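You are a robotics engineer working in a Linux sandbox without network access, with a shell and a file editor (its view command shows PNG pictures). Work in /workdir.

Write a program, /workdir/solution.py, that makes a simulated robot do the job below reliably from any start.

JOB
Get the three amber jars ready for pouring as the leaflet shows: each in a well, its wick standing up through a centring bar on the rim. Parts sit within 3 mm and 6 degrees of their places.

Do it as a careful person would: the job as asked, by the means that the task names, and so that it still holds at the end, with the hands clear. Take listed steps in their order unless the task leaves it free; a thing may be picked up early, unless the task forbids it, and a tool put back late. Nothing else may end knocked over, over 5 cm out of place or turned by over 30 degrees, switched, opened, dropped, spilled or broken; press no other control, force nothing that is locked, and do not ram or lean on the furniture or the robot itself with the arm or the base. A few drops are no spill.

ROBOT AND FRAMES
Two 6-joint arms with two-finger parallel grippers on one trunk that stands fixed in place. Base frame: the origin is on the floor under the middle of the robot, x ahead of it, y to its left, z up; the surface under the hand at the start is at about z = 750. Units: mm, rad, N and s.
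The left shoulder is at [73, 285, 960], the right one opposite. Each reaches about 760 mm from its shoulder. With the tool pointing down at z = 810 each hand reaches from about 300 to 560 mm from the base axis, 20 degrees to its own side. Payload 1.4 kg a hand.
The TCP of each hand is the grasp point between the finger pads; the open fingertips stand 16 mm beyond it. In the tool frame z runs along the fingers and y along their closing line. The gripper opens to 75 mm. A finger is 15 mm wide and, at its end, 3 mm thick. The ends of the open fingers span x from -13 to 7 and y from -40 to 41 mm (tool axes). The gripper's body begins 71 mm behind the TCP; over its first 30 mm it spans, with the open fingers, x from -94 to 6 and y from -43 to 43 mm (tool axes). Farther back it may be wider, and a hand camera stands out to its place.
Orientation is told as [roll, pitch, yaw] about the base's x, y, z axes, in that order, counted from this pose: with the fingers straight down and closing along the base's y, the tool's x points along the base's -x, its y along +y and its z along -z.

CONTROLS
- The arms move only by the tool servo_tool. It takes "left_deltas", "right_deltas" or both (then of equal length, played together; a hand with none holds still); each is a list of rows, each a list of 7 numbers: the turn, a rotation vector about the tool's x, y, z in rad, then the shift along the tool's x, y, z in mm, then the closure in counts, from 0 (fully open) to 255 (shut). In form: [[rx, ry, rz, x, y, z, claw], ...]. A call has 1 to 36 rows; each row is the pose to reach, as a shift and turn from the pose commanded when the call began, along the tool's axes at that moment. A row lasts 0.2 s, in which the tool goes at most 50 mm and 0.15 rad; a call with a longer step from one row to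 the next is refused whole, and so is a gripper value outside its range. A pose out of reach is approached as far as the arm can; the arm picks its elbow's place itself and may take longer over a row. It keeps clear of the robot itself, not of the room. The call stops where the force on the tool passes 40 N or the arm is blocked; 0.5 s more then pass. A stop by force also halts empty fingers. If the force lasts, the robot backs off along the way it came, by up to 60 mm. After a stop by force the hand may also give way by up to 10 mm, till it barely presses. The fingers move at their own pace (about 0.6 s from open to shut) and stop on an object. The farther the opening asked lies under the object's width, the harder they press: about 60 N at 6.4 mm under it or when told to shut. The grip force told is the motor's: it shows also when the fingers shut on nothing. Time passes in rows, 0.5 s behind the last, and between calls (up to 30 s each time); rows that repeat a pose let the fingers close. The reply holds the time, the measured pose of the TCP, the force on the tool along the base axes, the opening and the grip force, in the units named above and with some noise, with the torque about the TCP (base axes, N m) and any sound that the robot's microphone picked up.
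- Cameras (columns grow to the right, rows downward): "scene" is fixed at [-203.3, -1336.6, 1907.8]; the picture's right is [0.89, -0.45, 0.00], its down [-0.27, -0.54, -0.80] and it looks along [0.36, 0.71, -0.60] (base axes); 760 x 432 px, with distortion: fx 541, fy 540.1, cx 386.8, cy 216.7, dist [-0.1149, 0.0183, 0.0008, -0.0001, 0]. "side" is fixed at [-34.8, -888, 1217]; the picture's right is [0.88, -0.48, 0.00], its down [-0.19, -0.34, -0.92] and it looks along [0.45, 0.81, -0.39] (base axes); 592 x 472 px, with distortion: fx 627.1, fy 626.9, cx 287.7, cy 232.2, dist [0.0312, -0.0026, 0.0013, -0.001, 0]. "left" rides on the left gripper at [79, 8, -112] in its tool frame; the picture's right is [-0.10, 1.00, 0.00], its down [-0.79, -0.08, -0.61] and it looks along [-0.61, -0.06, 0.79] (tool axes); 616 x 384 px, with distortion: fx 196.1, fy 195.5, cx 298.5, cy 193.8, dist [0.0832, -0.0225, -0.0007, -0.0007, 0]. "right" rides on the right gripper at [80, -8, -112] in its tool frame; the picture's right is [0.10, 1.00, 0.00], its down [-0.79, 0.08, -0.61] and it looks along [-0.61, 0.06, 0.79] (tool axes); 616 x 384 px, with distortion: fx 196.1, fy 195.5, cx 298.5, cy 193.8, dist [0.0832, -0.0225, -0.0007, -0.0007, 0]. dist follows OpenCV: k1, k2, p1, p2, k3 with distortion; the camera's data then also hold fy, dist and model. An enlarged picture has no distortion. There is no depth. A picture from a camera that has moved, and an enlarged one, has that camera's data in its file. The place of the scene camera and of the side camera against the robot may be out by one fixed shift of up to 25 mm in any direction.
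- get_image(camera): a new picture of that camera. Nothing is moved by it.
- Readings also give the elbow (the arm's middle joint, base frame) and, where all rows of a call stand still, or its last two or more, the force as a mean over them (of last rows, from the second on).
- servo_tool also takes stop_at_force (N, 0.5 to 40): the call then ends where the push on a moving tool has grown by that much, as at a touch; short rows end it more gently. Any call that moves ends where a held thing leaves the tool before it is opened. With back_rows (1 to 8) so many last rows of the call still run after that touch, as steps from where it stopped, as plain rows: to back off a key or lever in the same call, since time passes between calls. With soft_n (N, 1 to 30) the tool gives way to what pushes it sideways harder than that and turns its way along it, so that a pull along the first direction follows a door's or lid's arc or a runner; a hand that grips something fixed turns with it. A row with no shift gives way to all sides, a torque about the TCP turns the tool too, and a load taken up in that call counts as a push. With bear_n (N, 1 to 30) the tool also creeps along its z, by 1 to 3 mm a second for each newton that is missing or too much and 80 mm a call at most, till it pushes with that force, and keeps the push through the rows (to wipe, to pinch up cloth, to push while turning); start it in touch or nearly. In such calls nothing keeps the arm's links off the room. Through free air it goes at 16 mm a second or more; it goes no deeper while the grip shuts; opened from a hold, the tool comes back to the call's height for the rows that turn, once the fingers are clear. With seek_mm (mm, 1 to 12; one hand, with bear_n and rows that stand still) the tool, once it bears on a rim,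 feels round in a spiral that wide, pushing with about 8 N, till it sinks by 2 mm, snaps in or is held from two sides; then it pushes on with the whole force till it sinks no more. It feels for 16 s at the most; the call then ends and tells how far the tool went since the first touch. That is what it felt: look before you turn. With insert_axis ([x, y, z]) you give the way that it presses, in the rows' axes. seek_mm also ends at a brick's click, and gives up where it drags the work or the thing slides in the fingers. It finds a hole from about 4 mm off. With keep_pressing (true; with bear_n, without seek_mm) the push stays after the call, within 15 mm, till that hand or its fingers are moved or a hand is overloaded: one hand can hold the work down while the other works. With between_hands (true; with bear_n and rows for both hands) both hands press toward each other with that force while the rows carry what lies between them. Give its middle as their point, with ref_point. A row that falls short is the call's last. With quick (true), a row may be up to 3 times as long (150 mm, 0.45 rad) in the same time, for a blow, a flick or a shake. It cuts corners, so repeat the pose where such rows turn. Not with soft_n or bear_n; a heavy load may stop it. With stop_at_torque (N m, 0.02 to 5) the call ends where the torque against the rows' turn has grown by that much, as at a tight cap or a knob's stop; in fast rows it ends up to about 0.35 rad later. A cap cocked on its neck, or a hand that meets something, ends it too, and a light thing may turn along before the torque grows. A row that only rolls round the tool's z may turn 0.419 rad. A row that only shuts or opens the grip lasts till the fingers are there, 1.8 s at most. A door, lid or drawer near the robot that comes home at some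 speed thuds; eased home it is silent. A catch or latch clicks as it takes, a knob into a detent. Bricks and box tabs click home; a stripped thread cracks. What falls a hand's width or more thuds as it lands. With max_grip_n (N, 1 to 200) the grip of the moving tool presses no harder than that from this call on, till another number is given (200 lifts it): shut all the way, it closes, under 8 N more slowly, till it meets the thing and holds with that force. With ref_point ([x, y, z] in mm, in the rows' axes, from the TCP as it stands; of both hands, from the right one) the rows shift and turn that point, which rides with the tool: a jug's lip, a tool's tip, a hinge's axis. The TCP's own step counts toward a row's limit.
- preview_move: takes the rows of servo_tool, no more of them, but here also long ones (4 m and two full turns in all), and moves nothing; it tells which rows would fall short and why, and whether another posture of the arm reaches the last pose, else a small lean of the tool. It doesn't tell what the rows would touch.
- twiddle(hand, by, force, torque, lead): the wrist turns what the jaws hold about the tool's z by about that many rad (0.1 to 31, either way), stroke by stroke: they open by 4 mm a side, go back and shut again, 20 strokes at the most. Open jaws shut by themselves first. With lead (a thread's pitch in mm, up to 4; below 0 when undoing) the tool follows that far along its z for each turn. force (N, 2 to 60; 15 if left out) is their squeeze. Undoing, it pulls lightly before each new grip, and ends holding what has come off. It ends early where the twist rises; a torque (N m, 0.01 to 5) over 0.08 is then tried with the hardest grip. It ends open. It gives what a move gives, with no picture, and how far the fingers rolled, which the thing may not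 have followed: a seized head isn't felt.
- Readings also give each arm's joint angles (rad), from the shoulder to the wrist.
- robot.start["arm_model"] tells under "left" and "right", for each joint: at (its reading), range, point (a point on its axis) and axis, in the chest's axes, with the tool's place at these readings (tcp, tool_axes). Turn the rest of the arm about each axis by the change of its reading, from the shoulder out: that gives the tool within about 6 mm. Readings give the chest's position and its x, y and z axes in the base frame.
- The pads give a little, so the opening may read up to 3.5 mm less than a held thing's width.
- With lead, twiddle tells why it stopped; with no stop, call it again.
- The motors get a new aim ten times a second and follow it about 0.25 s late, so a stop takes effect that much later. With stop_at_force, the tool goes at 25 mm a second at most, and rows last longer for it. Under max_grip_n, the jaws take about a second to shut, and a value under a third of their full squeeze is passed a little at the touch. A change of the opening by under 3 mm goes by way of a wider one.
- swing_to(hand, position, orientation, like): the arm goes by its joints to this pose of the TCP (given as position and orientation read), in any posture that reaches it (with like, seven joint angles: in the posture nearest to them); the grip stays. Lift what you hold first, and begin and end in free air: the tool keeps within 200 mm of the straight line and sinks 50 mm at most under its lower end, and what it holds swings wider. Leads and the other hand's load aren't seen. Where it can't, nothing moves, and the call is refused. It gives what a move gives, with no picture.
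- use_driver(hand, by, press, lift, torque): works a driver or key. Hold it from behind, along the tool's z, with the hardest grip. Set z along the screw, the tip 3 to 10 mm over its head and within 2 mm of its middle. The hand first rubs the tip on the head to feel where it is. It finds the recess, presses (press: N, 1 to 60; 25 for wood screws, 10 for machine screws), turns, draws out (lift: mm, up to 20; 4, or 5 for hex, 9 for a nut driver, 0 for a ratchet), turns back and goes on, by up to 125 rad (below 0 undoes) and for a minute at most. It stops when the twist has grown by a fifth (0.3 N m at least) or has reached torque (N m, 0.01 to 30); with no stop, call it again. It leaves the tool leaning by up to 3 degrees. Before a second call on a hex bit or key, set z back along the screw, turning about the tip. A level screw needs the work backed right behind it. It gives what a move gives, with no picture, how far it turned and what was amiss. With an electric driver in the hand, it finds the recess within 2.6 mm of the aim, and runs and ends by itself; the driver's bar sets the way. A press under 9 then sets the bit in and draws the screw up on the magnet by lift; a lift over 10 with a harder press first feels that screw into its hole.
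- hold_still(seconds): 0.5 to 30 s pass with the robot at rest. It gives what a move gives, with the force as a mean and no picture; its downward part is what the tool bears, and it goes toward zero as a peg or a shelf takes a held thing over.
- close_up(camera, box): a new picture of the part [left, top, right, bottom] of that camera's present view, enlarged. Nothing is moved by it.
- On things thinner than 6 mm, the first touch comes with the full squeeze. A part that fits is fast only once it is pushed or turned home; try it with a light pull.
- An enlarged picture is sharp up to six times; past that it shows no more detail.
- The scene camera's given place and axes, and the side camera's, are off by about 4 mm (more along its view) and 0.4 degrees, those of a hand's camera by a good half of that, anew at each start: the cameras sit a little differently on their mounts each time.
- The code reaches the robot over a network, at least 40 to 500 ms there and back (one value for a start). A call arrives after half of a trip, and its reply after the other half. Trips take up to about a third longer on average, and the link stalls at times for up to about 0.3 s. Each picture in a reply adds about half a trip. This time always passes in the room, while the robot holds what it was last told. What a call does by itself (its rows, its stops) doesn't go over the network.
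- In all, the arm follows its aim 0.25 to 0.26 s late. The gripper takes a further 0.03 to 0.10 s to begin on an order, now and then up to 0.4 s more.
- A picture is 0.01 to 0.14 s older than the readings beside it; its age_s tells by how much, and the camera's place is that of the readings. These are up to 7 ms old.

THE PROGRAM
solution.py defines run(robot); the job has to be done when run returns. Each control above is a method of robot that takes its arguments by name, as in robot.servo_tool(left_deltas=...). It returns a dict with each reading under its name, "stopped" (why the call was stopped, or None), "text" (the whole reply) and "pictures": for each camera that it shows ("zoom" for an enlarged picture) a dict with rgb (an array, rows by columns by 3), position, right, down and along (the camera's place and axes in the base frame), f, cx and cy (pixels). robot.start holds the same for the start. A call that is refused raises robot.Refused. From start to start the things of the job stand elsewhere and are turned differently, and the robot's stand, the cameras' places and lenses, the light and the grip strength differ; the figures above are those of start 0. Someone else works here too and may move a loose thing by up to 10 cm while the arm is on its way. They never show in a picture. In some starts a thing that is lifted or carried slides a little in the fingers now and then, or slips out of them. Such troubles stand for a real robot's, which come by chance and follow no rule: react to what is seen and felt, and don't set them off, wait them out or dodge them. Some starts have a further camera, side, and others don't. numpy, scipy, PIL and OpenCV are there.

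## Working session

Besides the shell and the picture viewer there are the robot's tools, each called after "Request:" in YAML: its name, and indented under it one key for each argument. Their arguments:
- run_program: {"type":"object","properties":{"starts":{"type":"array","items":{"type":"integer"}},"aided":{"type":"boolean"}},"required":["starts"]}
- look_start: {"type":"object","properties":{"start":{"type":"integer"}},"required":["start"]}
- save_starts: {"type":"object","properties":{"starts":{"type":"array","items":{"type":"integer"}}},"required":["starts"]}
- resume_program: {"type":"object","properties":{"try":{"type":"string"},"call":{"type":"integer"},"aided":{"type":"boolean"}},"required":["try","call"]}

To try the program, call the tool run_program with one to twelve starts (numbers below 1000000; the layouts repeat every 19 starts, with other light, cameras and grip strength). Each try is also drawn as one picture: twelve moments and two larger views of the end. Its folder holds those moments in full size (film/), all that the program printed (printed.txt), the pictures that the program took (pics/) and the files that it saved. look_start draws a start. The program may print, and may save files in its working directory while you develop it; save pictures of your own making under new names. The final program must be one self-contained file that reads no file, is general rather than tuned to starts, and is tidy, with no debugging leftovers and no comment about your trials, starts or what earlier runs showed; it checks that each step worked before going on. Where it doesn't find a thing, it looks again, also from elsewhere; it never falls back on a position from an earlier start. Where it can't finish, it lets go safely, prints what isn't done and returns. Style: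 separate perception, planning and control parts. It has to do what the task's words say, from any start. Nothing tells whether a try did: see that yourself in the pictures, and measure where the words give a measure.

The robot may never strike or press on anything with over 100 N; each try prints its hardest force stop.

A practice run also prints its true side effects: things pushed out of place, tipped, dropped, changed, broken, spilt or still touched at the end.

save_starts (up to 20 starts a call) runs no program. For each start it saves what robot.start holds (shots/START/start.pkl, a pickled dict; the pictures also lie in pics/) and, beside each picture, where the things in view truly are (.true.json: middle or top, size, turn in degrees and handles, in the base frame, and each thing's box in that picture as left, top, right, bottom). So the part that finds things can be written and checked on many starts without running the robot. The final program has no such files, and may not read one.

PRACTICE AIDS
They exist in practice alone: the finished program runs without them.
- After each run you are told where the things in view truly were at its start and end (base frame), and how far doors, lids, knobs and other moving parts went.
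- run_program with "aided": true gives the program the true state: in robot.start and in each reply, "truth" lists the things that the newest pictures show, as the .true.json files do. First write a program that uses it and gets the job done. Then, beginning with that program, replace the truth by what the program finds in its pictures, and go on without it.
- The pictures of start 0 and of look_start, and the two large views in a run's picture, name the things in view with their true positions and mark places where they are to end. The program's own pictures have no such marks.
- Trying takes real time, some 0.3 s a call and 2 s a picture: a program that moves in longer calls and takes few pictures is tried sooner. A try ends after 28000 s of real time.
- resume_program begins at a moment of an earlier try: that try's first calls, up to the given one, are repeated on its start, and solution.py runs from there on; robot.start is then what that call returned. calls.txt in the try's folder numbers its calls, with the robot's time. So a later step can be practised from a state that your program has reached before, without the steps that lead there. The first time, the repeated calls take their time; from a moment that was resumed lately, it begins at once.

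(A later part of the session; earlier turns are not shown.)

View /workdir/runs/021_start69/film.png

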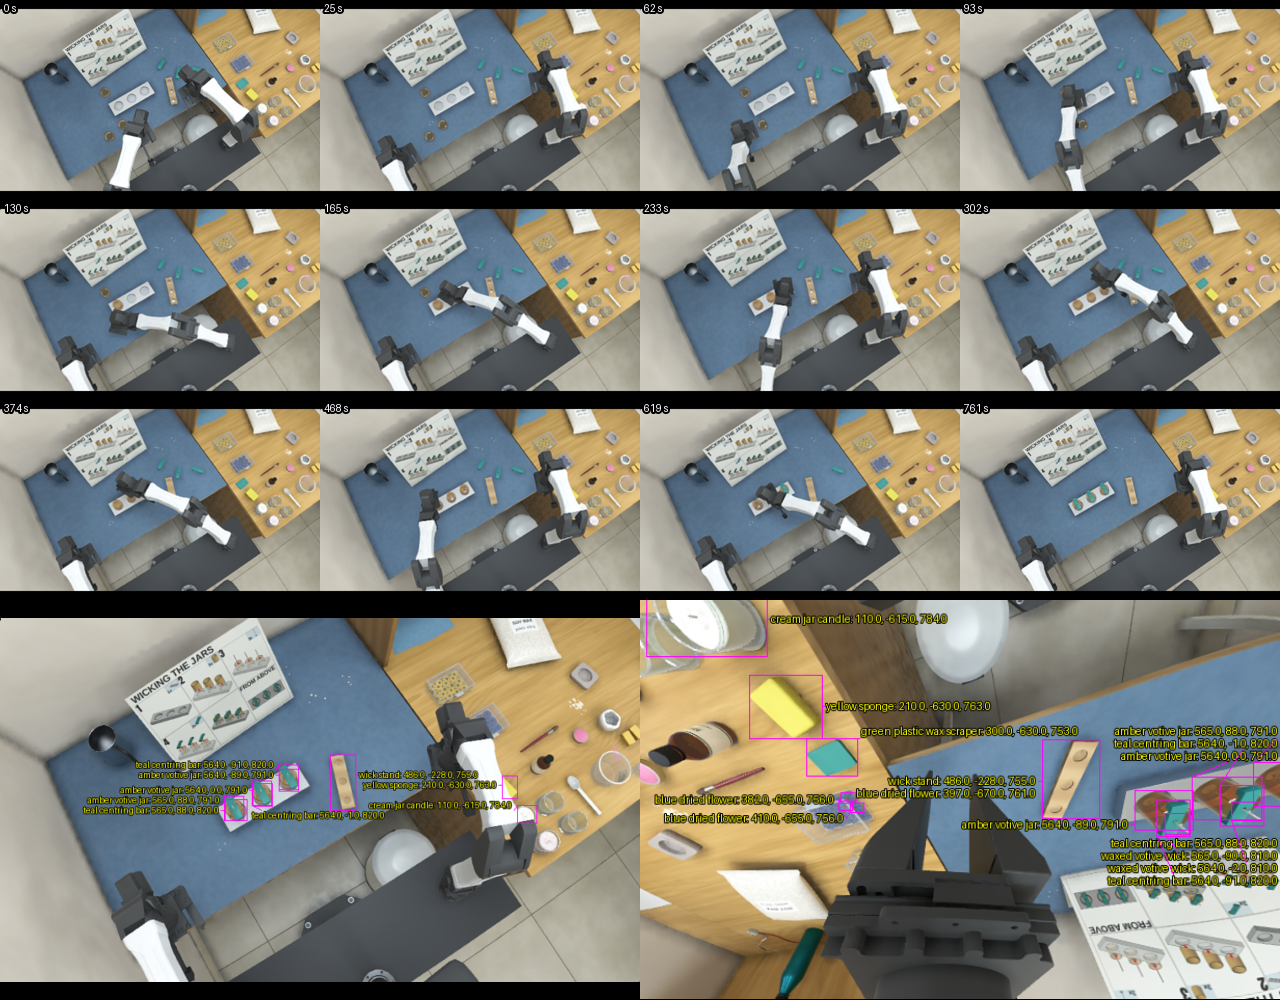

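```bash
cd /workdir && cat src/a_geometry.py src/b_shapes.py
```

```text
"""Makes three votive jars ready for pouring: jars into the wells of the cooling plate, a wick
into each jar, and a centring bar over each wick, lying across the plate.

Perception fits edge models of the parts to the pictures and keeps them, together with the
errors of the arms and cameras, in one Kalman filter. Planning chooses hand, grasp and route
with a model of the arms. Control moves the soft arms under the eye of the hand cameras.
Lengths are in mm, angles in rad, and poses are 4 x 4 matrices.
"""
from collections import Counter, namedtuple
from contextlib import suppress
from itertools import product

import cv2
import numpy as np
from scipy.linalg import block_diag
from scipy.optimize import linear_sum_assignment
from scipy.spatial.distance import cdist
from scipy.spatial.transform import Rotation

# ======================================================================================
# Geometry
# ======================================================================================

DEG = np.pi / 180
TABLE_Z = 750.0
SIDES = ("left", "right")
X, Y, Z = np.eye(3)
FINGERS_DOWN = np.diag([-1.0, 1.0, -1.0, 1.0])


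def shift(x=0.0, y=0.0, z=0.0):
    """Translation; arrays give a stack of poses."""
    offset = np.stack(np.broadcast_arrays(x, y, z), axis=-1)
    pose = np.tile(np.eye(4), offset.shape[:-1] + (1, 1))
    pose[..., :3, 3] = offset
    return pose


def turn(axis, angle):
    """Rotation about "x", "y" or "z"; an array of angles gives a stack of poses."""
    i, j = {"x": (1, 2), "y": (2, 0), "z": (0, 1)}[axis]
    pose = np.tile(np.eye(4), np.shape(angle) + (1, 1))
    pose[..., i, i] = pose[..., j, j] = np.cos(angle)
    pose[..., j, i] = np.sin(angle)
    pose[..., i, j] = -np.sin(angle)
    return pose


def invert(pose):
    return np.linalg.inv(pose)


def carry(pose, points):
    """Points (..., n, 3) of a frame, expressed in the frame that the pose is given in."""
    return points @ np.swapaxes(pose[..., :3, :3], -1, -2) + pose[..., None, :3, 3]


def to_pose(step):
    """Pose from a shift and a rotation vector."""
    pose = shift(*step[:3])
    pose[:3, :3] = Rotation.from_rotvec(step[3:]).as_matrix()
    return pose


def to_step(pose):
    return np.r_[pose[:3, 3], Rotation.from_matrix(pose[:3, :3]).as_rotvec()]


def adjoint(pose):
    """Matrix that takes a small step in a frame to the same step in the frame's parent."""
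    rotation = pose[:3, :3]
    return np.block([[rotation, np.cross(pose[:3, 3], rotation.T).T], [0 * rotation, rotation]])


def unit(vectors):
    return vectors / (np.linalg.norm(vectors, axis=-1, keepdims=True) + 1e-12)


def heading(pose):
    return np.arctan2(pose[..., 1, 0], pose[..., 0, 0])


def tilt(pose):
    return np.arccos(np.clip(pose[..., 2, 2], -1, 1))


def apart(first, second):
    """Level distance between two poses."""
    return np.linalg.norm(first[..., :2, 3] - second[..., :2, 3], axis=-1)


def ramp(value, low, high):
    return np.clip((value - low) / (high - low), 0, 1)


class Kinematics:
    """One arm: base turn, shoulder, elbow, wrist pitch, wrist yaw and tool roll."""

    SHOULDER, UPPER_ARM, FOREARM, ELBOW_KINK = 20.0, 264.0, 252.24, 0.2402
    WRIST, HAND, CRANK = 73.9, 166.6, 44.0
    LOWEST = np.array([-1.3, -0.6, 0.62, -1.47, 0.35, -1.95])
    HIGHEST = np.array([1.4, 1.95, 2.75, 1.47, 2.79, 1.95])

    def __init__(self, side, start):
        self.sign = 1 if side == "right" else -1
        upright, shoulder = start["arm_model"][side]["point"][:2]
        self.base = np.add(start["chest position"], [upright[0], upright[1], shoulder[2]])

    def links(self, joints):
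        """Frames of the elbow, the wrist and the tool."""
        q = np.moveaxis(np.asarray(joints, float), -1, 0)
        shoulder = shift(*self.base) @ turn("z", self.sign * q[0]) @ shift(x=self.SHOULDER)
        elbow = (shoulder @ turn("y", q[1]) @ shift(z=self.UPPER_ARM)
                 @ turn("y", q[2] - self.ELBOW_KINK))
        wrist = elbow @ shift(z=self.FOREARM) @ turn("y", q[3] + self.ELBOW_KINK)
        tool = (wrist @ shift(z=self.WRIST) @ turn("x", self.sign * (q[4] - np.pi / 2))
                @ turn("z", self.sign * q[5]) @ shift(x=self.CRANK, z=self.HAND))
        return elbow, wrist, tool

    def forward(self, joints):
        return self.links(joints)[2]

    def inverse(self, pose):
        """Joint angles for a tool pose; out of reach, the elbow is at its limit."""
        centre = carry(pose, np.array([[-self.CRANK, 0, -self.HAND]]))[..., 0, :] - self.base
        swing = np.arctan2(centre[..., 1], centre[..., 0])
        local = turn("z", -swing) @ pose
        pitch = np.arctan2(local[..., 0, 2], local[..., 2, 2]) % (2 * np.pi)
        yaw = -np.arcsin(np.clip(local[..., 1, 2], -1, 1))
        roll = np.arctan2(local[..., 1, 0], local[..., 1, 1])
        out = np.hypot(centre[..., 0], centre[..., 1]) - self.SHOULDER - self.WRIST * np.sin(pitch)
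        up = centre[..., 2] - self.WRIST * np.cos(pitch)
        upper, fore = self.UPPER_ARM, self.FOREARM
        cosine = (out ** 2 + up ** 2 - upper ** 2 - fore ** 2) / (2 * upper * fore)
        bend = np.maximum(np.arccos(np.clip(cosine, -1, 1)), self.LOWEST[2] - self.ELBOW_KINK)
        lift = np.arctan2(out, up) - np.arctan2(fore * np.sin(bend), upper + fore * np.cos(bend))
        elbow = bend + self.ELBOW_KINK
        return np.stack([self.sign * swing, lift, elbow, pitch - lift - elbow,
                         np.pi / 2 + self.sign * yaw, self.sign * roll], axis=-1)

    def margin(self, joints):
        """How far the joint nearest to a limit is inside it."""
        return np.minimum(joints - self.LOWEST, self.HIGHEST - joints).min(axis=-1)
# ======================================================================================
# Perception: shapes of the parts
# ======================================================================================

# Weights of lightness, warmth and greenness that are larger inside an edge than outside it.
LIGHTER, WARMER, GREENER = np.eye(3)
PALER = 0.7 * LIGHTER + 0.5 * WARMER
ANY_TINT = np.zeros(3)

Edges = namedtuple("Edges", "points tangents outward tints")
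Footprint = namedtuple("Footprint", "length width heights")


def join(pieces):
    return Edges(*(np.concatenate(field) for field in zip(*pieces)))


def edge(points, tangents, outward, tint, eye, rounding):
    """Edge samples; round a rounded edge, the contour that the eye sees."""
    tangents = np.broadcast_to(tangents, points.shape)
    across = np.cross(tangents, eye - points)
    toward = unit(np.cross(across, tangents))
    sine = np.minimum(rounding / np.linalg.norm(across, axis=1, keepdims=True), 1)
    across = unit(across) * np.sign(np.sum(across * outward, axis=1, keepdims=True))
    points = points + rounding * (np.sqrt(1 - sine ** 2) * across + sine * toward)
    return Edges(points, tangents, across, np.broadcast_to(tint, points.shape))


def line(start, end, outward, tint, eye, rounding=0.0, spacing=2.5):
    start, span = np.array(start, float), np.subtract(end, start, dtype=float)
    count = max(2, int(np.linalg.norm(span) / spacing))
    points = start + np.outer((np.arange(count) + 0.5) / count, span)
    return edge(points, unit(span), outward, tint, eye, rounding)


def arc(centre, radius, tint, eye, middle=0.0, half=np.pi, rounding=0.0, spacing=2.5):
    count = max(1, int(2 * half * radius / spacing))
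    angles = middle + half * ((2 * np.arange(count) + 1) / count - 1)
    radial = np.c_[np.cos(angles), np.sin(angles), np.zeros(count)]
    return edge(np.add(centre, radius * radial), np.cross(Z, radial), radial, tint, eye, rounding)


def rectangle(half_x, half_y, z, tint, eye, spacing):
    return [line(sign * out * reach - along * (half - 2) + z * Z,
                 sign * out * reach + along * (half - 2) + z * Z, sign * out, tint, eye, 0, spacing)
            for out, reach, along, half in ((X, half_x, Y, half_y), (Y, half_y, X, half_x))
            for sign in (-1, 1)]


def beyond(excess):
    """Signed distance from a solid, given how far a point exceeds each of its bounds."""
    return np.linalg.norm(np.maximum(excess, 0), axis=-1) + np.minimum(excess.max(axis=-1), 0)


def box_distance(points, size):
    half = np.divide(size, 2)
    return beyond(np.abs(points - half * Z) - half)


def cylinder_distance(points, radius, height):
    return beyond(np.stack([np.hypot(points[..., 0], points[..., 1]) - radius,
                            np.abs(points[..., 2] - height / 2) - height / 2], axis=-1))


class Shape:
    """A part in its own frame, whose origin is the middle of its foot.

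    Upright on the table, a part is sought by its colour and footprint. Fallen, it is sought as a
    rod with the length of its spine; tumbles are the ways in which it may lie along that rod.
    It counts as gone where its outline is in plain sight and yet finds poor support.
    """

    name = ""
    size = (0.0, 0.0, 0.0)
    weight = 0.0
    is_round = False
    plain_sight, poor_support = 0.7, 0.42
    tipped = 90 * DEG

    def distance(self, points):
        return box_distance(points, self.size)

    def corners(self):
        return np.array([[x, y, z] for x in (-0.5, 0.5) for y in (-0.5, 0.5)
                         for z in (0, 1)]) * self.size

    def hull(self):
        shares = np.linspace(-0.5, 0.5, 4)
        foot = np.array([[x, y, 0] for x in shares for y in shares])
        foot = unit(foot) / 2 if self.is_round else foot
        return np.vstack([foot, foot + Z]) * self.size

    def spins(self):
        """The turns about its axis that leave the part as it is."""
        return turn("z", np.arange(0, 360, 10 if self.is_round else 180) * DEG)

    def credit(self, angle):
        """What is added to the support of a sighting at some tilt."""
        return 0.0

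    def on_side(self, sense=1):
        """The part's pose over a spot on the table when it is tipped over about its y axis."""
        pose = turn("y", sense * self.tipped) @ shift(z=-self.size[2] / 2)
        return shift(z=self.size[0] / 2 - pose[2, 3]) @ pose


class Plate(Shape):
    name = "cooling plate"
    size = (270.0, 85.0, 24.0)
    colour = "pale"
    footprint = Footprint(270, 85, [24])
    WELLS = (-88.0, 0.0, 88.0)
    WELL_FLOOR, WELL_MOUTH, BEVEL = 12.0, 28.2, 0.35

    def distance(self, points):
        nearest = np.clip(np.round(points[..., :1] / self.WELLS[-1]), -1, 1) * self.WELLS[-1]
        well = cylinder_distance(points - nearest * X - self.WELL_FLOOR * Z, self.WELL_MOUTH, 50)
        return np.maximum(super().distance(points), -well)

    def edges(self, eye):
        length, width, top = self.size
        outline = rectangle(length / 2 - self.BEVEL, width / 2 - self.BEVEL, top, PALER, eye, 4)
        wells = [arc((x, 0, top), self.WELL_MOUTH, -LIGHTER, eye, np.arctan2(eye[1], eye[0] - x),
                     75 * DEG, spacing=4) for x in self.WELLS]
        return join(outline + wells)


class Stand(Shape):
    name = "wick stand"
    size = (170.0, 40.0, 10.0)
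    colour = "wood"
    footprint = Footprint(170, 40, [7])
    POCKETS = (-60.0, 0.0, 60.0)
    POCKET_FLOOR, POCKET_MOUTH, BEVEL = 6.0, 11.15, 0.25

    def edges(self, eye):
        length, width, top = self.size
        outline = rectangle(length / 2 - self.BEVEL, width / 2 - self.BEVEL, top, PALER, eye, 3)
        pockets = [arc((x, 0, top), self.POCKET_MOUTH, -PALER, eye, spacing=5)
                   for x in self.POCKETS]
        return join(outline + pockets)


class Jar(Shape):
    name = "jar"
    size = (52.0, 52.0, 58.0)
    weight = 0.9
    colour = "amber"
    footprint = Footprint(48, 48, [4, 54])
    spine, girth = 0.0, 52.0
    tumbles = [turn("z", yaw * DEG) @ turn("y", tip * DEG)
               for tip, stride in ((0, 360), (40, 45), (90, 30), (180, 360))
               for yaw in range(0, 360, stride)]
    is_round = True
    poor_support = 0.33
    RADIUS, MOUTH, HEIGHT, FLOOR, ROUNDING = 26.0, 23.0, 58.0, 7.0, 0.8

    def distance(self, points):
        return np.maximum(cylinder_distance(points, self.RADIUS, self.HEIGHT),
                          -cylinder_distance(points - self.FLOOR * Z, self.MOUTH, 2 * self.HEIGHT))

    def edges(self, eye):
        toward = np.arctan2(eye[1], eye[0])
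        near = np.arccos(self.RADIUS / max(self.RADIUS, np.hypot(eye[0], eye[1])))
        front, back = (toward, near), (toward + np.pi, np.pi - near)
        rim, lip = (back, front) if eye[2] > self.HEIGHT else (front, back)
        core, soft = self.RADIUS - self.ROUNDING, self.ROUNDING
        pieces = [arc(soft * Z, core, WARMER, eye, *(front if eye[2] > 0 else back), soft),
                  arc((self.HEIGHT - soft) * Z, core, WARMER, eye, *rim, soft),
                  arc(self.HEIGHT * Z, self.MOUTH, GREENER + LIGHTER / 8, eye, lip[0], 0.7 * near)]
        if near > 0.3:
            pieces += [line(2 * Z, (self.HEIGHT - 2) * Z, sign * unit(np.cross(Z, eye)), WARMER,
                            eye, self.RADIUS) for sign in (-1, 1)]
        if 0.1 < unit(eye)[2] < 0.55:
            pieces.append(arc((self.FLOOR + 1) * Z, self.RADIUS, WARMER, eye, toward, 0.5 * near))
        return join(pieces)


class Wick(Shape):
    name = "wick"
    size = (20.0, 20.0, 83.0)
    is_round = True
    plain_sight = 0.2
    tipped = 96 * DEG
    spine, girth = 78.0, 2.5
    tumbles = turn("y", np.array([90, -90]) * DEG)
    TAB, TAB_TOP, STEM, HEIGHT = 10.0, 0.5, 1.25, 83.0

    def distance(self, points):
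        return np.minimum(cylinder_distance(points, self.STEM, self.HEIGHT),
                          cylinder_distance(points, self.TAB, 2 * self.TAB_TOP))

    def hull(self):
        points = super().hull()
        return np.vstack([points[points[:, 2] == 0], np.linspace(0, self.HEIGHT * Z, 9)])

    def credit(self, angle):
        """Flat on the pale plate the tab hardly shows, and no wick stands on its tip."""
        return 0.1 * (angle < 3 * DEG) - 1.0 * (angle > 160 * DEG)

    def edges(self, eye):
        side = unit(np.cross(Z, eye))
        tip = self.HEIGHT * Z
        pieces = [line(18 * Z, tip - 3 * Z, sign * side, ANY_TINT, eye, self.STEM, spacing=2)
                  for sign in (-1, 1)]
        pieces += [line(tip - 0.2 * side, tip + 0.2 * side, Z, ANY_TINT, eye, spacing=0.065),
                   arc(self.TAB_TOP * Z, self.TAB, ANY_TINT, eye, np.arctan2(eye[1], eye[0]),
                       0.9 * np.pi, spacing=1.2)]
        return join(pieces)


class Bar(Shape):
    name = "centring bar"
    size = (72.0, 22.0, 12.0)
    colour = "teal"
    footprint = Footprint(72, 22, [7])
    spine, girth = 60.0, 14.0
    tumbles = turn("x", np.arange(0, 360, 45) * DEG)
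    ARCH, SPAN, FOOT, HOLE, ROUNDING = 6.0, 22.0, 29.0, 2.65, 1.0

    def edges(self, eye):
        soft = self.ROUNDING
        x, y, top = self.size[0] / 2 - soft, self.size[1] / 2 - soft, self.size[2] - soft
        arch = self.ARCH + soft / 3
        above, below = eye[2] > top, eye[2] < soft
        outline = []
        for u, v in product((-1, 1), repeat=2):
            end, side = u * eye[0] > x, v * eye[1] > y
            quarter = [(end != above, (x, 0, top), (x, y - 1, top), X + Z, 1.2),
                       (end != below, (x, 0, soft), (x, y - 1, soft), X - Z, 1.2),
                       (end != side, (x, y, soft + 1), (x, y, top - 1), X + Y, 2),
                       (side != above, (0, y, top), (x - 1, y, top), Y + Z, 2),
                       (side != below, (0, y, arch), (self.SPAN, y, arch), Y - Z, 2),
                       (side != below, (self.FOOT, y, soft), (x - 1, y, soft), Y - Z, 1.2)]
            outline += [line(*np.multiply(ends, (u, v, 1)), GREENER, eye, soft, spacing)
                        for contour, *ends, spacing in quarter if contour]
        if unit(eye)[2] > 0.2:
            outline.append(arc(self.size[2] * Z, self.HOLE, -LIGHTER, eye, spacing=1.2))
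        return join(outline)


class Fingers(Shape):
    """The two fingers in the tool frame; their corners are given from the plane of the pad."""

    name = "fingers"
    BACK = np.array([[5.5, 2.7, 14.5], [5.5, 7.5, -11.9], [5.5, 22.66, -48.0]])
    SLOPE = np.array([[-14.66, 0.0, 6.0], [-37.2, 0.0, -28.0]])
    TIP = np.array([[4.5, 0.8, 16.5], [4.5, 2.0, 16.5]])
    HEEL = np.array([[-94.0, 0.0, -55.0], [-94.0, 25.0, -55.0], [6.0, 0.0, -62.0],
                     [6.0, 26.0, -62.0]])

    def __init__(self, opening):
        self.opening = opening

    def spread(self, corners, sign):
        return (corners + self.opening / 2 * Y) * [1, sign, 1]

    def blocks(self):
        """Convex pieces that together make up the fingers and the gripper's body."""
        tip = np.vstack([self.BACK[:2], self.BACK[:2] * [1, 0, 1], self.TIP, self.SLOPE[:1]])
        root = np.vstack([self.BACK[1:], self.BACK[1:] * [1, 0, 1], self.SLOPE, self.HEEL])
        body = np.array([[x, y, z] for x in (-94, 10) for y in (-62, 62) for z in (-60, -125)])
        return [self.spread(part, sign) for part in (tip, root) for sign in (-1, 1)] + [body]

    def edges(self, eye):
        pieces = []
        for sign in (-1, 1):
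            back, slope, tip = (self.spread(c, sign) for c in (self.BACK, self.SLOPE, self.TIP))
            pieces += [line(*back[:2], sign * Y, -LIGHTER, eye, spacing=1.5),
                       line(*back[1:], sign * Y, -LIGHTER, eye),
                       line(*slope, -sign * Y, -LIGHTER, eye),
                       line(*tip, Z, -LIGHTER, eye, spacing=0.2)]
        return join(pieces)


PLATE, STAND, JAR, WICK, BAR = Plate(), Stand(), Jar(), Wick(), Bar()
```

```bash
cd /workdir && cat src/h_arm.py src/i_handler.py
```

```text
# ======================================================================================
# Control: one arm with its gripper and camera
# ======================================================================================


class Trouble(Exception):
    """A step has not worked out."""


class DeadEnd(Trouble):
    """A step has not worked out in this posture of the arm."""


class Arm:
    """Drives a soft arm, whose joints stick until the command leads them by their drag."""

    DRAG = np.array([4.7, 3.0, 8.8, 7.5, 6.8, 6.0]) * 1e-3
    SHOULDER = np.eye(6)[1]
    SHOULDER_DRAG_PER_MM, SHOULDER_HEAD_START = 2.45e-5, 0.006
    STIFFNESS = np.array([80.0, 80.0, 80.0, 10.0, 10.0, 10.0]) * 1e3
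    UNBALANCED_WEIGHT = 0.25
    MOST_LAG = 20.0
    ROCKING = np.repeat(np.linspace(1.4, 0.4, 10) * (-1) ** np.arange(1, 11), 2)
    MOST_ROWS = 36

    def __init__(self, robot, world, side):
        self.robot, self.world, self.side = robot, world, side
        self.hand = world.hands[side]
        self.forward = self.hand.kinematics.forward
        self.command = self.hand.joints
        self.command_known = False
        self.claw = 0.0

    @property
    def load(self):
        return next((thing for thing in self.world.known() if thing.parent is self.hand), None)

    def swing(self, joints):
        """Goes through free air to an absolute pose, which makes the command known."""
        tool = self.forward(joints)
        angles = Rotation.from_matrix((tool @ FINGERS_DOWN)[:3, :3]).as_euler("xyz")
        reply = self.robot.swing_to(hand=self.side, position=tool[:3, 3].tolist(),
                                    orientation=angles.tolist(),
                                    like=np.insert(joints, 2, 0.0).tolist())
        self.command_known = True
        self._take_in(reply, joints)

    def travel(self, waypoints):
        """Passes through joint waypoints, more slowly with a load."""
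        corners = np.array([self.hand.joints, *waypoints])
        fine = np.vstack([*np.linspace(corners[:-1], corners[1:], 6, False, axis=1), corners[-1:]])
        self._follow(self._paced(fine, 14.0 if self.load else 24.0))

    def slide(self, tool, pace=6.0):
        """Moves the true tool in a straight line; pace is the most mm in a row."""
        self._follow(self._paced(self._line(tool), pace))

    def lift(self, height, pace=6.0):
        """Rises straight up; the shoulder goes first, lest the tool scrape along."""
        top = shift(z=height) @ self.hand.links_at(self.hand.joints)[2]
        path = np.vstack([[self.hand.joints] * 2, self._paced(self._line(top), pace)])
        self._follow(path - self.SHOULDER_HEAD_START * self.SHOULDER)

    def settle(self, tool, tolerance):
        """Moves there and rocks the command ever less, which leaves the joints on their marks."""
        trim = np.zeros(6)
        for _ in range(4):
            path = self._paced(self._line(tool), 12.0)
            self._follow(path + trim, self.ROCKING)
            if apart(self.hand.pose, tool) < tolerance:
                break
            trim += 0.4 * (path[-1] - self.hand.joints)

    def open(self, opening):
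        self.claw = float(np.clip(255 * (1 - opening / WIDEST_OPENING), 0, 255))
        if abs(opening - self.hand.opening) > 1.5:
            self._play([self.command] * 2)

    def shut(self, force):
        self.claw = 255.0
        self._play([self.command] * 4, max_grip_n=force)

    def look(self, box=None):
        if box is None:
            picture = self.robot.get_image(camera=self.side)["pictures"][self.side]
        else:
            picture = self.robot.close_up(camera=self.side, box=box)["pictures"]["zoom"]
        return self.world.view(self.side, picture)

    def look_at(self, points):
        """A close-up that takes in some points of the base frame."""
        lens = self.robot.start["pictures"][self.side]
        whole = np.array(np.shape(lens["rgb"])[1::-1])
        seen = carry(invert(self.hand.camera.pose), points)
        pixels = lens["f"] * seen[:, :2] / np.maximum(seen[:, 2:], 1) + [lens["cx"], lens["cy"]]
        low, high = np.clip([pixels.min(axis=0) - 8, pixels.max(axis=0) + 8], 0, whole)
        size = whole * np.clip(np.max((high - low) / whole), 0.36, 0.6)
        corner = np.clip((low + high - size) / 2, 0, whole - size)
        return self.look([int(value) for value in (*corner, *(corner + size))])

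    def _line(self, tool):
        start = self.hand.links_at(self.hand.joints)[2]
        step = to_step(invert(start) @ tool)
        return self.hand.joints_for(start @ [to_pose(part) for part in np.linspace(0, step, 9)])

    def _paced(self, path, pace):
        """One posture on a path for each row, so that the move starts and ends gently."""
        tools = self.forward(path)
        steps = np.array([to_step(step) for step in invert(tools[:-1]) @ tools[1:]])
        lengths = np.max(np.linalg.norm(steps.reshape(-1, 2, 3), axis=2) * [1, 200], axis=1)
        covered = np.r_[0, np.cumsum(lengths + 1e-6)]
        time = np.linspace(0, 1, 2 + int(1.25 * covered[-1] / pace))[1:]
        marks = covered[-1] * (time + 3 * time ** 2 - 2 * time ** 3) / 2
        return np.transpose([np.interp(marks, covered, angles) for angles in path.T])

    def _sag(self, joints):
        """How far each joint yields to the weight at the tool."""
        heights = self.forward(joints + np.vstack([np.zeros(6), 1e-4 * np.eye(6)]))[:, 2, 3]
        weight = self.UNBALANCED_WEIGHT + (self.load.shape.weight if self.load else 0.0)
        return weight * (heights[0] - heights[1:]) / 1e-4 / self.STIFFNESS

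    def _drag(self, joints):
        reach = apart(self.forward(joints), shift(*self.hand.kinematics.base))
        return self.DRAG + self.SHOULDER_DRAG_PER_MM * reach * self.SHOULDER

    def _follow(self, path, rocking=()):
        """Runs the command ahead of a path by the drag of each joint that has to move."""
        commands, sense, turning_point = [], np.zeros(6), self.hand.joints
        drag = self._drag(path[-1])
        for joints in path:
            way = joints - turning_point
            moving = (np.abs(way) > 0.001) | (sense * way > 0)
            sense = np.where(moving, np.sign(way), sense)
            turning_point = np.where(moving, joints, turning_point)
            commands.append(joints + sense * drag)
        commands += commands[-1:] * 2 + [path[-1] + k * drag for k in (*rocking, 0)]
        easing = np.linspace(self.command, commands[0], 2 + int(self._lag() / 20))[1:-1]
        self._play([*easing, *(command - self._sag(command) for command in commands)])
        if self._lag() > self.MOST_LAG:
            raise DeadEnd(f"something holds the {self.side} hand back")

    def _lag(self):
        due, read = self.forward([self.command + self._sag(self.command), self.hand.joints])
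        return np.linalg.norm((due - read)[:3, 3])

    def _play(self, commands, **options):
        """Sends commands as rows, in calls that stay short of half a turn."""
        while commands:
            poses = invert(self.forward(self.command)) @ self.forward(commands[:self.MOST_ROWS])
            rows = []
            for step in map(to_step, poses):
                rows.append([*step[3:].tolist(), *step[:3].tolist(), self.claw])
                if np.linalg.norm(step[3:]) > 2.5:
                    break
            reply = self.robot.servo_tool(**{self.side + "_deltas": rows}, **options)
            self._take_in(reply, commands[len(rows) - 1])
            commands = commands[len(rows):]

    def _take_in(self, reply, command):
        self.hand.feel(reply)
        self.command = command
        if reply["stopped"] or "short by" in reply["text"]:
            self.command, self.command_known = self.hand.joints, False
            raise DeadEnd(f"the {self.side} arm stopped: {reply['stopped'] or 'out of reach'}")
# ======================================================================================
# Control: picking and placing
# ======================================================================================

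# Heights over the goal for the look, the aim and the release; the level errors allowed in the aim
# and at the release; the opening that lets go.
Landing = namedtuple("Landing", "hover gate release precision tolerance opening")
LANDINGS = {JAR: Landing(35.0, 19.0, -2.0, 1.4, 3.2, 70.0),
            WICK: Landing(75.0, 7.0, 0.5, 1.0, 1.6, IN_MOUTH),
            BAR: Landing(80.0, 40.0, 1.0, 1.2, 2.0, IN_MOUTH)}


class Handler:
    """Picks and places with one arm, checking each step with its camera and its readings."""

    GRASP_ERROR = np.array([0.7, 0.3, 0.7, 0.5 * DEG, 1.5 * DEG, 0.7 * DEG])
    ERROR_PER_SWING = np.array([8.0, 0.5, 0.5, 0.1, 0.03, 0.15])
    SLIP = np.array([4.0, 0.5, 12.0, 1.5 * DEG, 9.0 * DEG, 2.0 * DEG])
    PICK_GATE, PICK_PRECISION, SHORT_LIFT, FREE_AIR = 6.0, 2.0, 22.0, 85.0
    # A tab wedges in its pocket if the closing fingers force it to one side.
    POCKET_PRECISION, LIGHT_GRIP = 1.0, 7.0

    def __init__(self, robot, world, side):
        self.world, self.side = world, side
        self.arm = Arm(robot, world, side)
        self.hand = world.hands[side]
        self.goal = self.hand.joints

    def go(self, joints):
        self.goal = joints
        if np.abs(self.hand.joints - joints).max() > 0.03:
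            self.arm.travel(Room(self.world, self.side).route(joints, self.arm.load))

    def scan(self, joints):
        """Looks over the table from a posture, and gives the shot."""
        self.go(joints)
        self.arm.open(WIDEST_OPENING)
        view = self.arm.look()
        self.world.explore(view)
        return self.world.shot(view)

    def examine(self, thing, spot, postures):
        """Looks at a spot from one posture after another, until a lost thing is found."""
        shots = []
        for joints in postures:
            self.scan(joints)
            if thing.status == LOST and thing.shape in self.world.parts:
                view = self.arm.look_at(spot + 0.85 * World.NEARBY * np.array([X, Y, -X, -Y]))
                self.world.watch(view)
                shots.append(self.world.shot(view))
                if len(shots) >= min(3, len(postures)):
                    self.world.discover(thing, shots, spot)
            if thing.status != LOST:
                return

    def pick(self, thing, pick):
        """Takes a thing up and looks how it sits in the fingers."""
        stand, grip = self.world.stand, GRIPS[thing.shape]
        in_pocket = thing.parent is stand

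        def aim():
            return thing.pose @ pick.grasp

        def gate():
            return shift(z=self.PICK_GATE) @ aim()

        self.arm.open(pick.hold.opening)
        self.go(self.hand.joints_for(shift(z=Planner.PICK_RISE) @ aim()))
        self._look_round()
        self._expect(thing, self._watch(thing.corners()))
        self.arm.slide(shift(z=Planner.PICK_RISE / 2) @ gate())
        if in_pocket:
            self.arm.settle(aim(), self.POCKET_PRECISION)
            self._expect(thing, self._align(aim, thing, self.POCKET_PRECISION))
        else:
            self.arm.slide(gate())
            self._expect(thing, self._align(gate, thing, self.PICK_PRECISION))
            self.arm.slide(aim(), pace=3.0)
        self.arm.shut(self.LIGHT_GRIP if in_pocket else grip.force)
        if not self._holds(thing):
            self.arm.open(pick.hold.opening)
            raise DeadEnd(f"the fingers have missed the {thing.shape.name}")
        is_raised = thing.pose[2, 3] - self.world.plate.pose[2, 3] > STAND.size[2]
        grasped = self.hand.pose
        self._take_over(thing, shift(*pick.hold.point[:3, 3]))
        self.arm.lift(LANDINGS[thing.shape].hover if is_raised else self.SHORT_LIFT)
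        if in_pocket:
            self.arm.shut(grip.force)
        seen = self._check_load(thing, thing.corners())
        if in_pocket and not (seen[stand] or self._watch(stand.corners())[stand]):
            self.arm.slide(grasped, pace=3.0)
            self._let_go(thing, Seat(stand, invert(stand.pose) @ grasped @ thing.local))
            raise Trouble("the stand has come up with the wick")

    def place(self, thing, seat, spin):
        """Sets the held thing down in a seat and looks how it has come to rest."""
        landing = LANDINGS[thing.shape]

        def over(height):
            return shift(z=height) @ seat.pose @ spin @ invert(thing.local)

        def gate():
            return shift(*self._wick_offset(thing, seat)) @ over(landing.gate)

        self.go(self.hand.joints_for(over(landing.hover)))
        self._look_round()
        both = np.vstack([thing.corners(), carry(seat.pose, thing.shape.corners())])
        seen = self._check_load(thing, both)
        if seen[thing] is False:
            raise Trouble(f"the {thing.shape.name} has shifted in the fingers")
        self._check_seat(seat, seen)
        self.arm.slide(shift(z=landing.hover - landing.gate - 10) @ gate())
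        for _ in range(3):
            self.arm.settle(gate(), landing.precision)
            self._align(gate, thing, 1.25 * landing.precision)
            self.arm.slide(over(landing.release), pace=3.0)
            self._check_load(thing, thing.corners())
            height = (thing.pose - seat.pose)[2, 3] - max(landing.release, 0)
            if height > landing.tolerance + 3.5:
                thing.loosen(*thing.slack)
                raise Trouble(f"the {thing.shape.name} does not go down into its place")
            if max(apart(thing.pose, seat.pose), height) < landing.tolerance:
                break
        self._let_go(thing, seat)

    def put_down(self, thing, spot):
        """Leaves the held thing on the table, even if it touches down early."""
        self.go(self.hand.joints_for(shift(z=Planner.PICK_RISE) @ spot @ invert(thing.local)))
        self._look_round()
        self._check_load(thing, thing.corners())
        with suppress(Trouble):
            self.arm.slide(spot @ invert(thing.local), pace=3.0)
        self._let_go(thing, Seat(None, spot))

    def recover(self, mishap=None):
        """After a mishap, rises into free air and takes up the command of the arm again."""
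        thing = self.arm.load
        if thing and not self._holds(thing):
            thing.lose()
        elif isinstance(mishap, DeadEnd):
            self.hand.dead_ends.append(self.goal)
        floor = thing.corners()[:, 2].min() if thing else self.hand.pose[2, 3] - 40
        rise = TABLE_Z + self.FREE_AIR - floor
        if rise > 5:
            self.arm.lift(rise, pace=10.0)
        if not self.arm.command_known:
            self.arm.swing(self.hand.joints)

    def _let_go(self, thing, seat):
        self.arm.open(LANDINGS[thing.shape].opening)
        seat.receive(thing)
        self.arm.lift(Planner.PICK_RISE)
        self._expect(thing, self._watch(thing.corners()))

    def _look_round(self):
        planned = [(thing, thing.pose) for thing in self.world.known()]
        self.world.explore(self.arm.look())
        for thing, pose in planned:
            if thing.status == LOST or apart(thing.pose, pose) > 20:
                raise Trouble(f"the {thing.shape.name} has been moved")

    @staticmethod
    def _expect(thing, seen):
        if not seen[thing]:
            thing.lose()
            raise Trouble(f"the {thing.shape.name} is not seen where it should be")

    def _check_seat(self, seat, seen):
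        """A bar may only come down on a wick that still stands in the middle of its jar."""
        for wick in self.world.wicks:
            if wick.status == PLACED and wick.parent is seat.parent and seen[wick] is not None:
                self._expect(wick, seen)
                if Seat(wick.parent, shift(z=JAR.FLOOR)).misfit(wick) > 1.2:
                    wick.status = LOOSE
                    raise Trouble("a wick no longer stands in the middle of its jar")

    def _watch(self, points):
        return self.world.watch(self.arm.look_at(points))

    def _align(self, aim, thing, tolerance):
        """Settles on an aim that each new picture refines; tells what the last picture showed."""
        seen = self._watch(thing.corners())
        for leeway in (1.0, 1.3, 1.6):
            if apart(aim(), self.hand.pose) < leeway * tolerance:
                break
            self.arm.settle(aim(), tolerance)
            seen = self._watch(thing.corners())
        return seen

    def _holds(self, thing):
        width = GRIPS[thing.shape].width
        return max(width - 4.0, 0.5) < self.hand.opening < width + 3.0

    def _check_load(self, thing, points):
        if not self._holds(thing):
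            raise Trouble(f"the {thing.shape.name} has left the fingers")
        return self._watch(points)

    def _take_over(self, thing, point):
        """The fingers centre a thing and turn it square, though maybe not all the way."""
        before = invert(self.hand.pose) @ thing.pose @ point
        axis = unit(before[:3, 2] * [1, 0, 1])
        after = shift(*before[:3, 3] * [1, 0, 1])
        after[:3, :3] = np.c_[np.cross(Y, axis), Y, axis]
        swing = np.linalg.norm(to_step(invert(before) @ after)[3:])
        thing.hold(self.hand, after @ invert(point), point,
                   self.GRASP_ERROR + swing * self.ERROR_PER_SWING, self.SLIP)

    def _wick_offset(self, thing, seat):
        """How far from a bar's seat the tip of the wick is that has to pass through the bar."""
        for wick in self.world.wicks if thing.shape is BAR else []:
            if wick.status == PLACED and wick.parent is seat.parent:
                return (wick.pose @ shift(z=WICK.HEIGHT) - seat.pose)[:2, 3]
        return np.zeros(2)
```

```bash
cd /workdir && cat src/j_job.py src/e_belief.py
```

```text
# ======================================================================================
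# Control: the job
# ======================================================================================


class Job:
    """Always does the next thing that the state of the table calls for."""

    MOST_STEPS, MOST_PICKS, MOST_LANDINGS = 45, 7, 3
    SEARCH_DISTANCES = (150.0, 120.0, 180.0)

    def __init__(self, robot):
        self.mishaps = (Trouble, robot.Refused, np.linalg.LinAlgError)
        self.world = World(robot.start)
        self.handlers = {side: Handler(robot, self.world, side) for side in SIDES}
        self.active = self.handlers["left"]
        self.picks, self.vain_searches = Counter(), Counter()
        self.landings, self.origin = 0, None
        self.unchecked = set()
        self.surveyed = False

    def run(self):
        last_mishap = None
        for _ in range(self.MOST_STEPS):
            try:
                if last_mishap:
                    self.active.recover(last_mishap)
                last_mishap = None
                if not self._step() and self._inspect():
                    break
            except self.mishaps as mishap:
                print(f"Taking stock again: {mishap}.")
                last_mishap = mishap
        self._finish()

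    def _step(self):
        """Moves one part or looks for what is lost; False if nothing more can be done."""
        if not self.surveyed:
            self._survey()
        if self.active.arm.load:
            self._deliver(self.active.arm.load)
            return True
        return self._search(1) or self._move_next() or self._search(len(self.SEARCH_DISTANCES))

    def _move_next(self):
        """Moves the part whose turn it is; False if there is none."""
        world = self.world
        if world.plate.status == LOST:
            return False
        self._accept_seated()
        planner = Planner(world)
        for bar in world.bars:
            if self._is_in_the_way(bar, planner):
                self._pick(bar, planner.best_pick(bar))
                self._set_aside(bar)
                return True
        for shape in world.parts:
            if shape is BAR and self.unchecked & set(world.wicks):
                self._inspect()
                return True
            seats = self._open_seats(shape)
            loose = [part for part in self._loose(shape) if self.picks[part] < self.MOST_PICKS]
            misplaced = [([part], [seat]) for part, seat in product(loose, seats)
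                         if apart(part.pose, seat.pose) < 1.7 * JAR.RADIUS]
            for parts, places in [*misplaced, (loose, seats)]:
                if parts and places and (choice := planner.assign(parts, places)):
                    part, seat, pick = choice
                    self._pick(part, pick)
                    self._deliver(part, seat)
                    return True
        return False

    def _accept_seated(self):
        """Counts parts as placed that sit well; more leniently if they were often redone."""
        for shape in self.world.parts:
            for part, seat in product(self._loose(shape), self._open_seats(shape)):
                if (part.parent is seat.parent
                        and seat.misfit(part) < min(0.65 + 0.1 * self.picks[part], 0.88)):
                    seat.approve(part)
                    self.unchecked.add(part)

    def _loose(self, shape):
        return [part for part in self.world.known() if part.shape is shape and part.status == LOOSE]

    def _is_filled(self, seat, shape):
        return any(part.status == PLACED and apart(part.pose, seat.pose) < JAR.RADIUS
                   for part in self.world.parts[shape])

    def _open_seats(self, shape):
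        return [seat for seat in self.world.seats(shape) if not self._is_filled(seat, shape)
                and (shape is not BAR or self._is_filled(seat, WICK))]

    def _is_in_the_way(self, bar, planner):
        """Whether a bar covers the place of a jar or a wick, or lies where jars will hem it in."""
        if bar not in self.world.known() or self.picks[bar] >= self.MOST_PICKS:
            return False
        axis = np.linspace(0, JAR.HEIGHT * Z, 6)
        if any(self.world.distance(carry(seat.pose, axis), [bar]).min() < JAR.RADIUS
               for seat in self._open_seats(JAR) + self._open_seats(WICK)):
            return planner.best_pick(bar).cost < IMPOSSIBLE
        return not self.world.seats(WICK) and planner.hemmed_in(bar)

    def _pick(self, part, pick):
        self.picks[part] += 1
        self.landings, self.origin = 0, part.pose
        self._take_turn(pick.side).pick(part, pick)

    def _deliver(self, part, seat=None):
        """Brings a held part to a seat or, if that cannot be done now, to a spot on the table."""
        self.landings += 1
        hopeful = self.landings <= self.MOST_LANDINGS and self.world.plate.status != LOST
        seats = [seat] if seat else self._open_seats(part.shape)
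        planner = Planner(self.world)
        for seat in sorted(seats, key=lambda seat: apart(seat.pose, part.pose)):
            if hopeful and (spin := planner.place(part, seat.pose)) is not None:
                self.active.place(part, seat, spin)
                return
        self._set_aside(part, seat)

    def _set_aside(self, part, seat=None):
        """Leaves a held part on the free table or, failing that, where it was taken from."""
        above_plate = self.world.plate.pose @ shift(z=JAR.HEIGHT) @ turn("z", np.pi / 2)
        spot = Planner(self.world).stopover(part, seat.pose if seat else above_plate)
        self.active.put_down(part, self.origin if spot is None else spot)

    def _take_turn(self, side):
        """Parks the arm that has been working, if it is the other one's turn."""
        if side != self.active.side:
            self._park()
            self.active = self.handlers[side]
        return self.active

    def _park(self):
        self.active.go(posture(self.active.hand, *PARKING[self.active.side]))

    def _survey(self):
        for side in reversed(SIDES):
            self.handlers[side].arm.swing(posture(self.world.hands[side], *PARKING[side]))
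        for side, self.active in self.handlers.items():
            arm = self.active.arm
            self.world.calibrate(arm.look([150, 100, 450, 287]))
            for outlook in OUTLOOKS + [PARKING[side]]:
                arm.travel([posture(arm.hand, *outlook)])
                self.world.explore(arm.look())
        self.world.stock_stand()
        self.surveyed = True

    def _search(self, patience):
        """Seeks lost things that were sought less often than that; False if there are none.

        It looks where they were last, then all over the table, then wherever that hints at them.
        """
        world = self.world
        sought = [thing for thing in world.things
                  if thing.status == LOST and self.vain_searches[thing] < patience]
        self.vain_searches.update(sought)
        for thing in sought:
            self._examine(thing, thing.pose)
        shots = []
        for side in sorted(SIDES, key=lambda side: side != self.active.side):
            for outlook in OUTLOOKS + [PARKING[side]]:
                if any(thing.status == LOST for thing in sought):
                    shots.append(self._take_turn(side).scan(posture(world.hands[side], *outlook)))
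        for thing in sought:
            if thing.status == LOST and thing.shape in world.parts:
                for lead in world.leads(thing.shape, shots, thing.pose[:3, 3], 3 * World.NEARBY):
                    self._examine(thing, lead)
            if thing.status != LOST:
                del self.vain_searches[thing]
        return bool(sought)

    def _examine(self, thing, pose):
        """Has the hand with the better view look closely for a thing round a pose."""
        if thing.status == LOST:
            spot = np.r_[pose[:2, 3], TABLE_Z + 10]
            distance = self.SEARCH_DISTANCES[self.vain_searches[thing] - 1]
            planner = Planner(self.world)
            postures = {side: planner.vantages(side, spot, distance) for side in SIDES}
            side = max(SIDES, key=lambda side: (len(postures[side]), side == self.active.side))
            self._take_turn(side).examine(thing, spot, postures[side])

    def _inspect(self):
        """Measures the placed parts anew from several sides; False if any needs doing again."""
        world, arm = self.world, self.active.arm
        placed = [part for part in world.known() if part.status == PLACED]
        doubted, sightings = placed, Counter()
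        for part in placed:
            part.loosen(Seat.PLAY[part.shape] * [0.2, 0.2, 0.1, 0.03, 0.03, 0.15])
        middle = (world.plate.pose @ shift(z=JAR.HEIGHT))[:3, 3]
        for number, joints in enumerate(Planner(world).vantages(arm.side, middle, 110.0)):
            if placed and (doubted or number < 2):
                self.active.go(joints)
                arm.open(WIDEST_OPENING)
                seen = world.watch(arm.look_at(np.vstack([part.corners() for part in placed])))
                sightings.update(link for part in placed if seen[part] for link in part.chain())
                doubted = [part for part in placed if not sightings[part]
                           or all(seat.misfit(part) > 0.9 for seat in world.seats(part.shape))]
        for part in doubted:
            part.status = LOOSE
            if not sightings[part]:
                part.lose()
        self.unchecked.clear()
        return not doubted

    def _finish(self):
        for _ in range(3):
            try:
                self.active.recover()
                if self.active.arm.load:
                    self._set_aside(self.active.arm.load)
                self._park()
                break
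            except self.mishaps as mishap:
                print(f"While clearing the hands: {mishap}.")
        for shape, parts in self.world.parts.items():
            missing = sum(part.status != PLACED for part in parts)
            print(f"Not done: {missing} of the {shape.name}s not in place." if missing
                  else f"All {shape.name}s are in place.")


def run(robot):
    Job(robot).run()
# ======================================================================================
# Perception: one Kalman filter for the arms, their cameras and the parts
# ======================================================================================


def spreads(level, height, tipping, turning):
    """Standard deviations of a pose: two in mm and two in degrees."""
    return np.array([level, level, height, tipping * DEG, tipping * DEG, turning * DEG])


class Belief:
    """The joint uncertainty of all frames; each of them owns some slots of the error state."""

    PICTURE_JITTER = spreads(0.1, 0.1, 0.1, 0.1)

    def __init__(self):
        self.covariance = np.zeros((0, 0))
        self.frames = []

    def enrol(self, frame, deviations):
        first = len(self.covariance)
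        self.covariance = block_diag(self.covariance, np.diag(np.square(deviations)))
        self.frames.append(frame)
        return slice(first, len(self.covariance))

    def relation(self, frame, camera):
        """Slopes and covariance of the error of a frame as a camera sees it, in its own axes."""
        slopes = adjoint(invert(frame.pose)) @ (frame.slopes() - camera.slopes())
        return slopes, slopes @ self.covariance @ slopes.T + np.diag(self.PICTURE_JITTER ** 2)

    def absorb(self, frame, camera, step, covariance):
        """Shares out what a camera has learnt about a frame among all frames."""
        slopes, expected = self.relation(frame, camera)
        gain = self.covariance @ slopes.T @ invert(expected)
        self.covariance -= gain @ (expected - covariance) @ gain.T
        self.covariance = (self.covariance + self.covariance.T) / 2
        for member in self.frames:
            member.correct(gain[member.slots] @ step)


class Frame:
    """An uncertain pose that rides on a parent frame, or rests in the room if there is none."""

    def __init__(self, belief, parent, local, deviations):
        self.belief, self.parent, self.local = belief, parent, local
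        self.slots = belief.enrol(self, deviations)

    @property
    def pose(self):
        return self.parent.pose @ self.local if self.parent else self.local

    def slopes(self):
        """The frame's motion in the base frame per unit of each error."""
        slopes = self.parent.slopes() if self.parent else np.zeros((6, len(self.belief.covariance)))
        slopes[:, self.slots] += adjoint(self.pose)
        return slopes

    def correct(self, error):
        self.local = self.local @ to_pose(error)

    def loosen(self, deviations, pivot=np.eye(4)):
        """Allows for unseen motion along and about the axes of a pivot in this frame."""
        root = adjoint(pivot) * deviations
        self.belief.covariance[self.slots, self.slots] += root @ root.T

    def attach(self, parent, local, deviations, pivot=np.eye(4)):
        self.parent, self.local = parent, local
        self.belief.covariance[self.slots] = self.belief.covariance[:, self.slots] = 0
        self.loosen(deviations, pivot)


class Hand:
    """The true tool frame: the read joint angles with a shifted base, offsets and play.

    An arm is set up so that its offsets leave the TCP in place in the home posture.
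    """

    MOUNTS = {"left": to_pose([79.6, 7.75, -111.7, -0.4962, -0.5469, 1.6017]),
              "right": to_pose([79.6, -7.75, -111.7, -0.5338, -0.4835, 1.4153])}
    MOUNT_ERROR = spreads(1.5, 3.0, 0.25, 0.25)
    HOME = np.array([0.0, 0.14, 1.58, 1.42, np.pi / 2, 0.0])
    OFFSETS = np.array([2.5, 2.5, 2.5, 0.009, 0.01, 0.01, 0.04, 0.025, 0.045])
    DRIFT_PER_ROOT_RAD = np.array([0.6, 0.6, 0.8, 0.001, 0.001, 0.001, 0.002, 0.002, 0.002])
    PLAY = np.array([1.5, 1.0, 1.0, 3.0, 3.0, 3.0]) * 1e-3

    def __init__(self, belief, side, start):
        self.belief, self.side = belief, side
        self.kinematics = Kinematics(side, start)
        self.errors = np.zeros(15)
        self.dead_ends = []
        self.slots = belief.enrol(self, np.r_[self.OFFSETS, self.PLAY])
        self.camera = Frame(belief, self, self.MOUNTS[side], self.MOUNT_ERROR)
        self.joints, self.opening = self._readings(start)
        self.pose = self._pose_with(self.errors)

    def _readings(self, reply):
        read = shift(*reply[self.side + "_position"])
        read[:3, :3] = Rotation.from_euler("xyz", reply[self.side + "_orientation"]).as_matrix()
        return self.kinematics.inverse(read @ FINGERS_DOWN), reply[self.side + "_opening"]

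    def feel(self, reply):
        """Takes in the readings after a move, which lets the errors drift and frees the play."""
        before = self.joints
        self.joints, self.opening = self._readings(reply)
        drift = self.DRIFT_PER_ROOT_RAD * np.sqrt(np.linalg.norm(self.joints - before))
        play = slice(self.slots.stop - 6, self.slots.stop)
        self.errors[9:] = self.belief.covariance[play] = self.belief.covariance[:, play] = 0
        self.belief.covariance[self.slots, self.slots] += np.diag(np.r_[drift, self.PLAY] ** 2)
        self.pose = self._pose_with(self.errors)

    def _base(self, errors):
        read, bent = self.kinematics.forward([self.HOME, self.HOME + errors[3:9]])
        return shift(*errors[:3] + (read - bent)[:3, 3])

    def _pose_with(self, errors):
        return self._base(errors) @ self.kinematics.forward(self.joints + errors[3:9] + errors[9:])

    def joints_for(self, pose):
        """The joint readings at which the tool truly has a pose."""
        return self.kinematics.inverse(invert(self._base(self.errors)) @ pose) - self.errors[3:9]

    def links_at(self, joints):
        """The true frames of elbow, wrist and tool at some joint readings."""
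        return [self._base(self.errors) @ link
                for link in self.kinematics.links(joints + self.errors[3:9])]

    def slopes(self):
        slopes = np.zeros((6, len(self.belief.covariance)))
        back = invert(self.pose)
        slopes[:, self.slots] = np.transpose([to_step(self._pose_with(self.errors + nudge) @ back)
                                              for nudge in 1e-6 * np.eye(15)]) / 1e-6
        return slopes

    def correct(self, error):
        self.errors += error
        self.pose = self._pose_with(self.errors)
```

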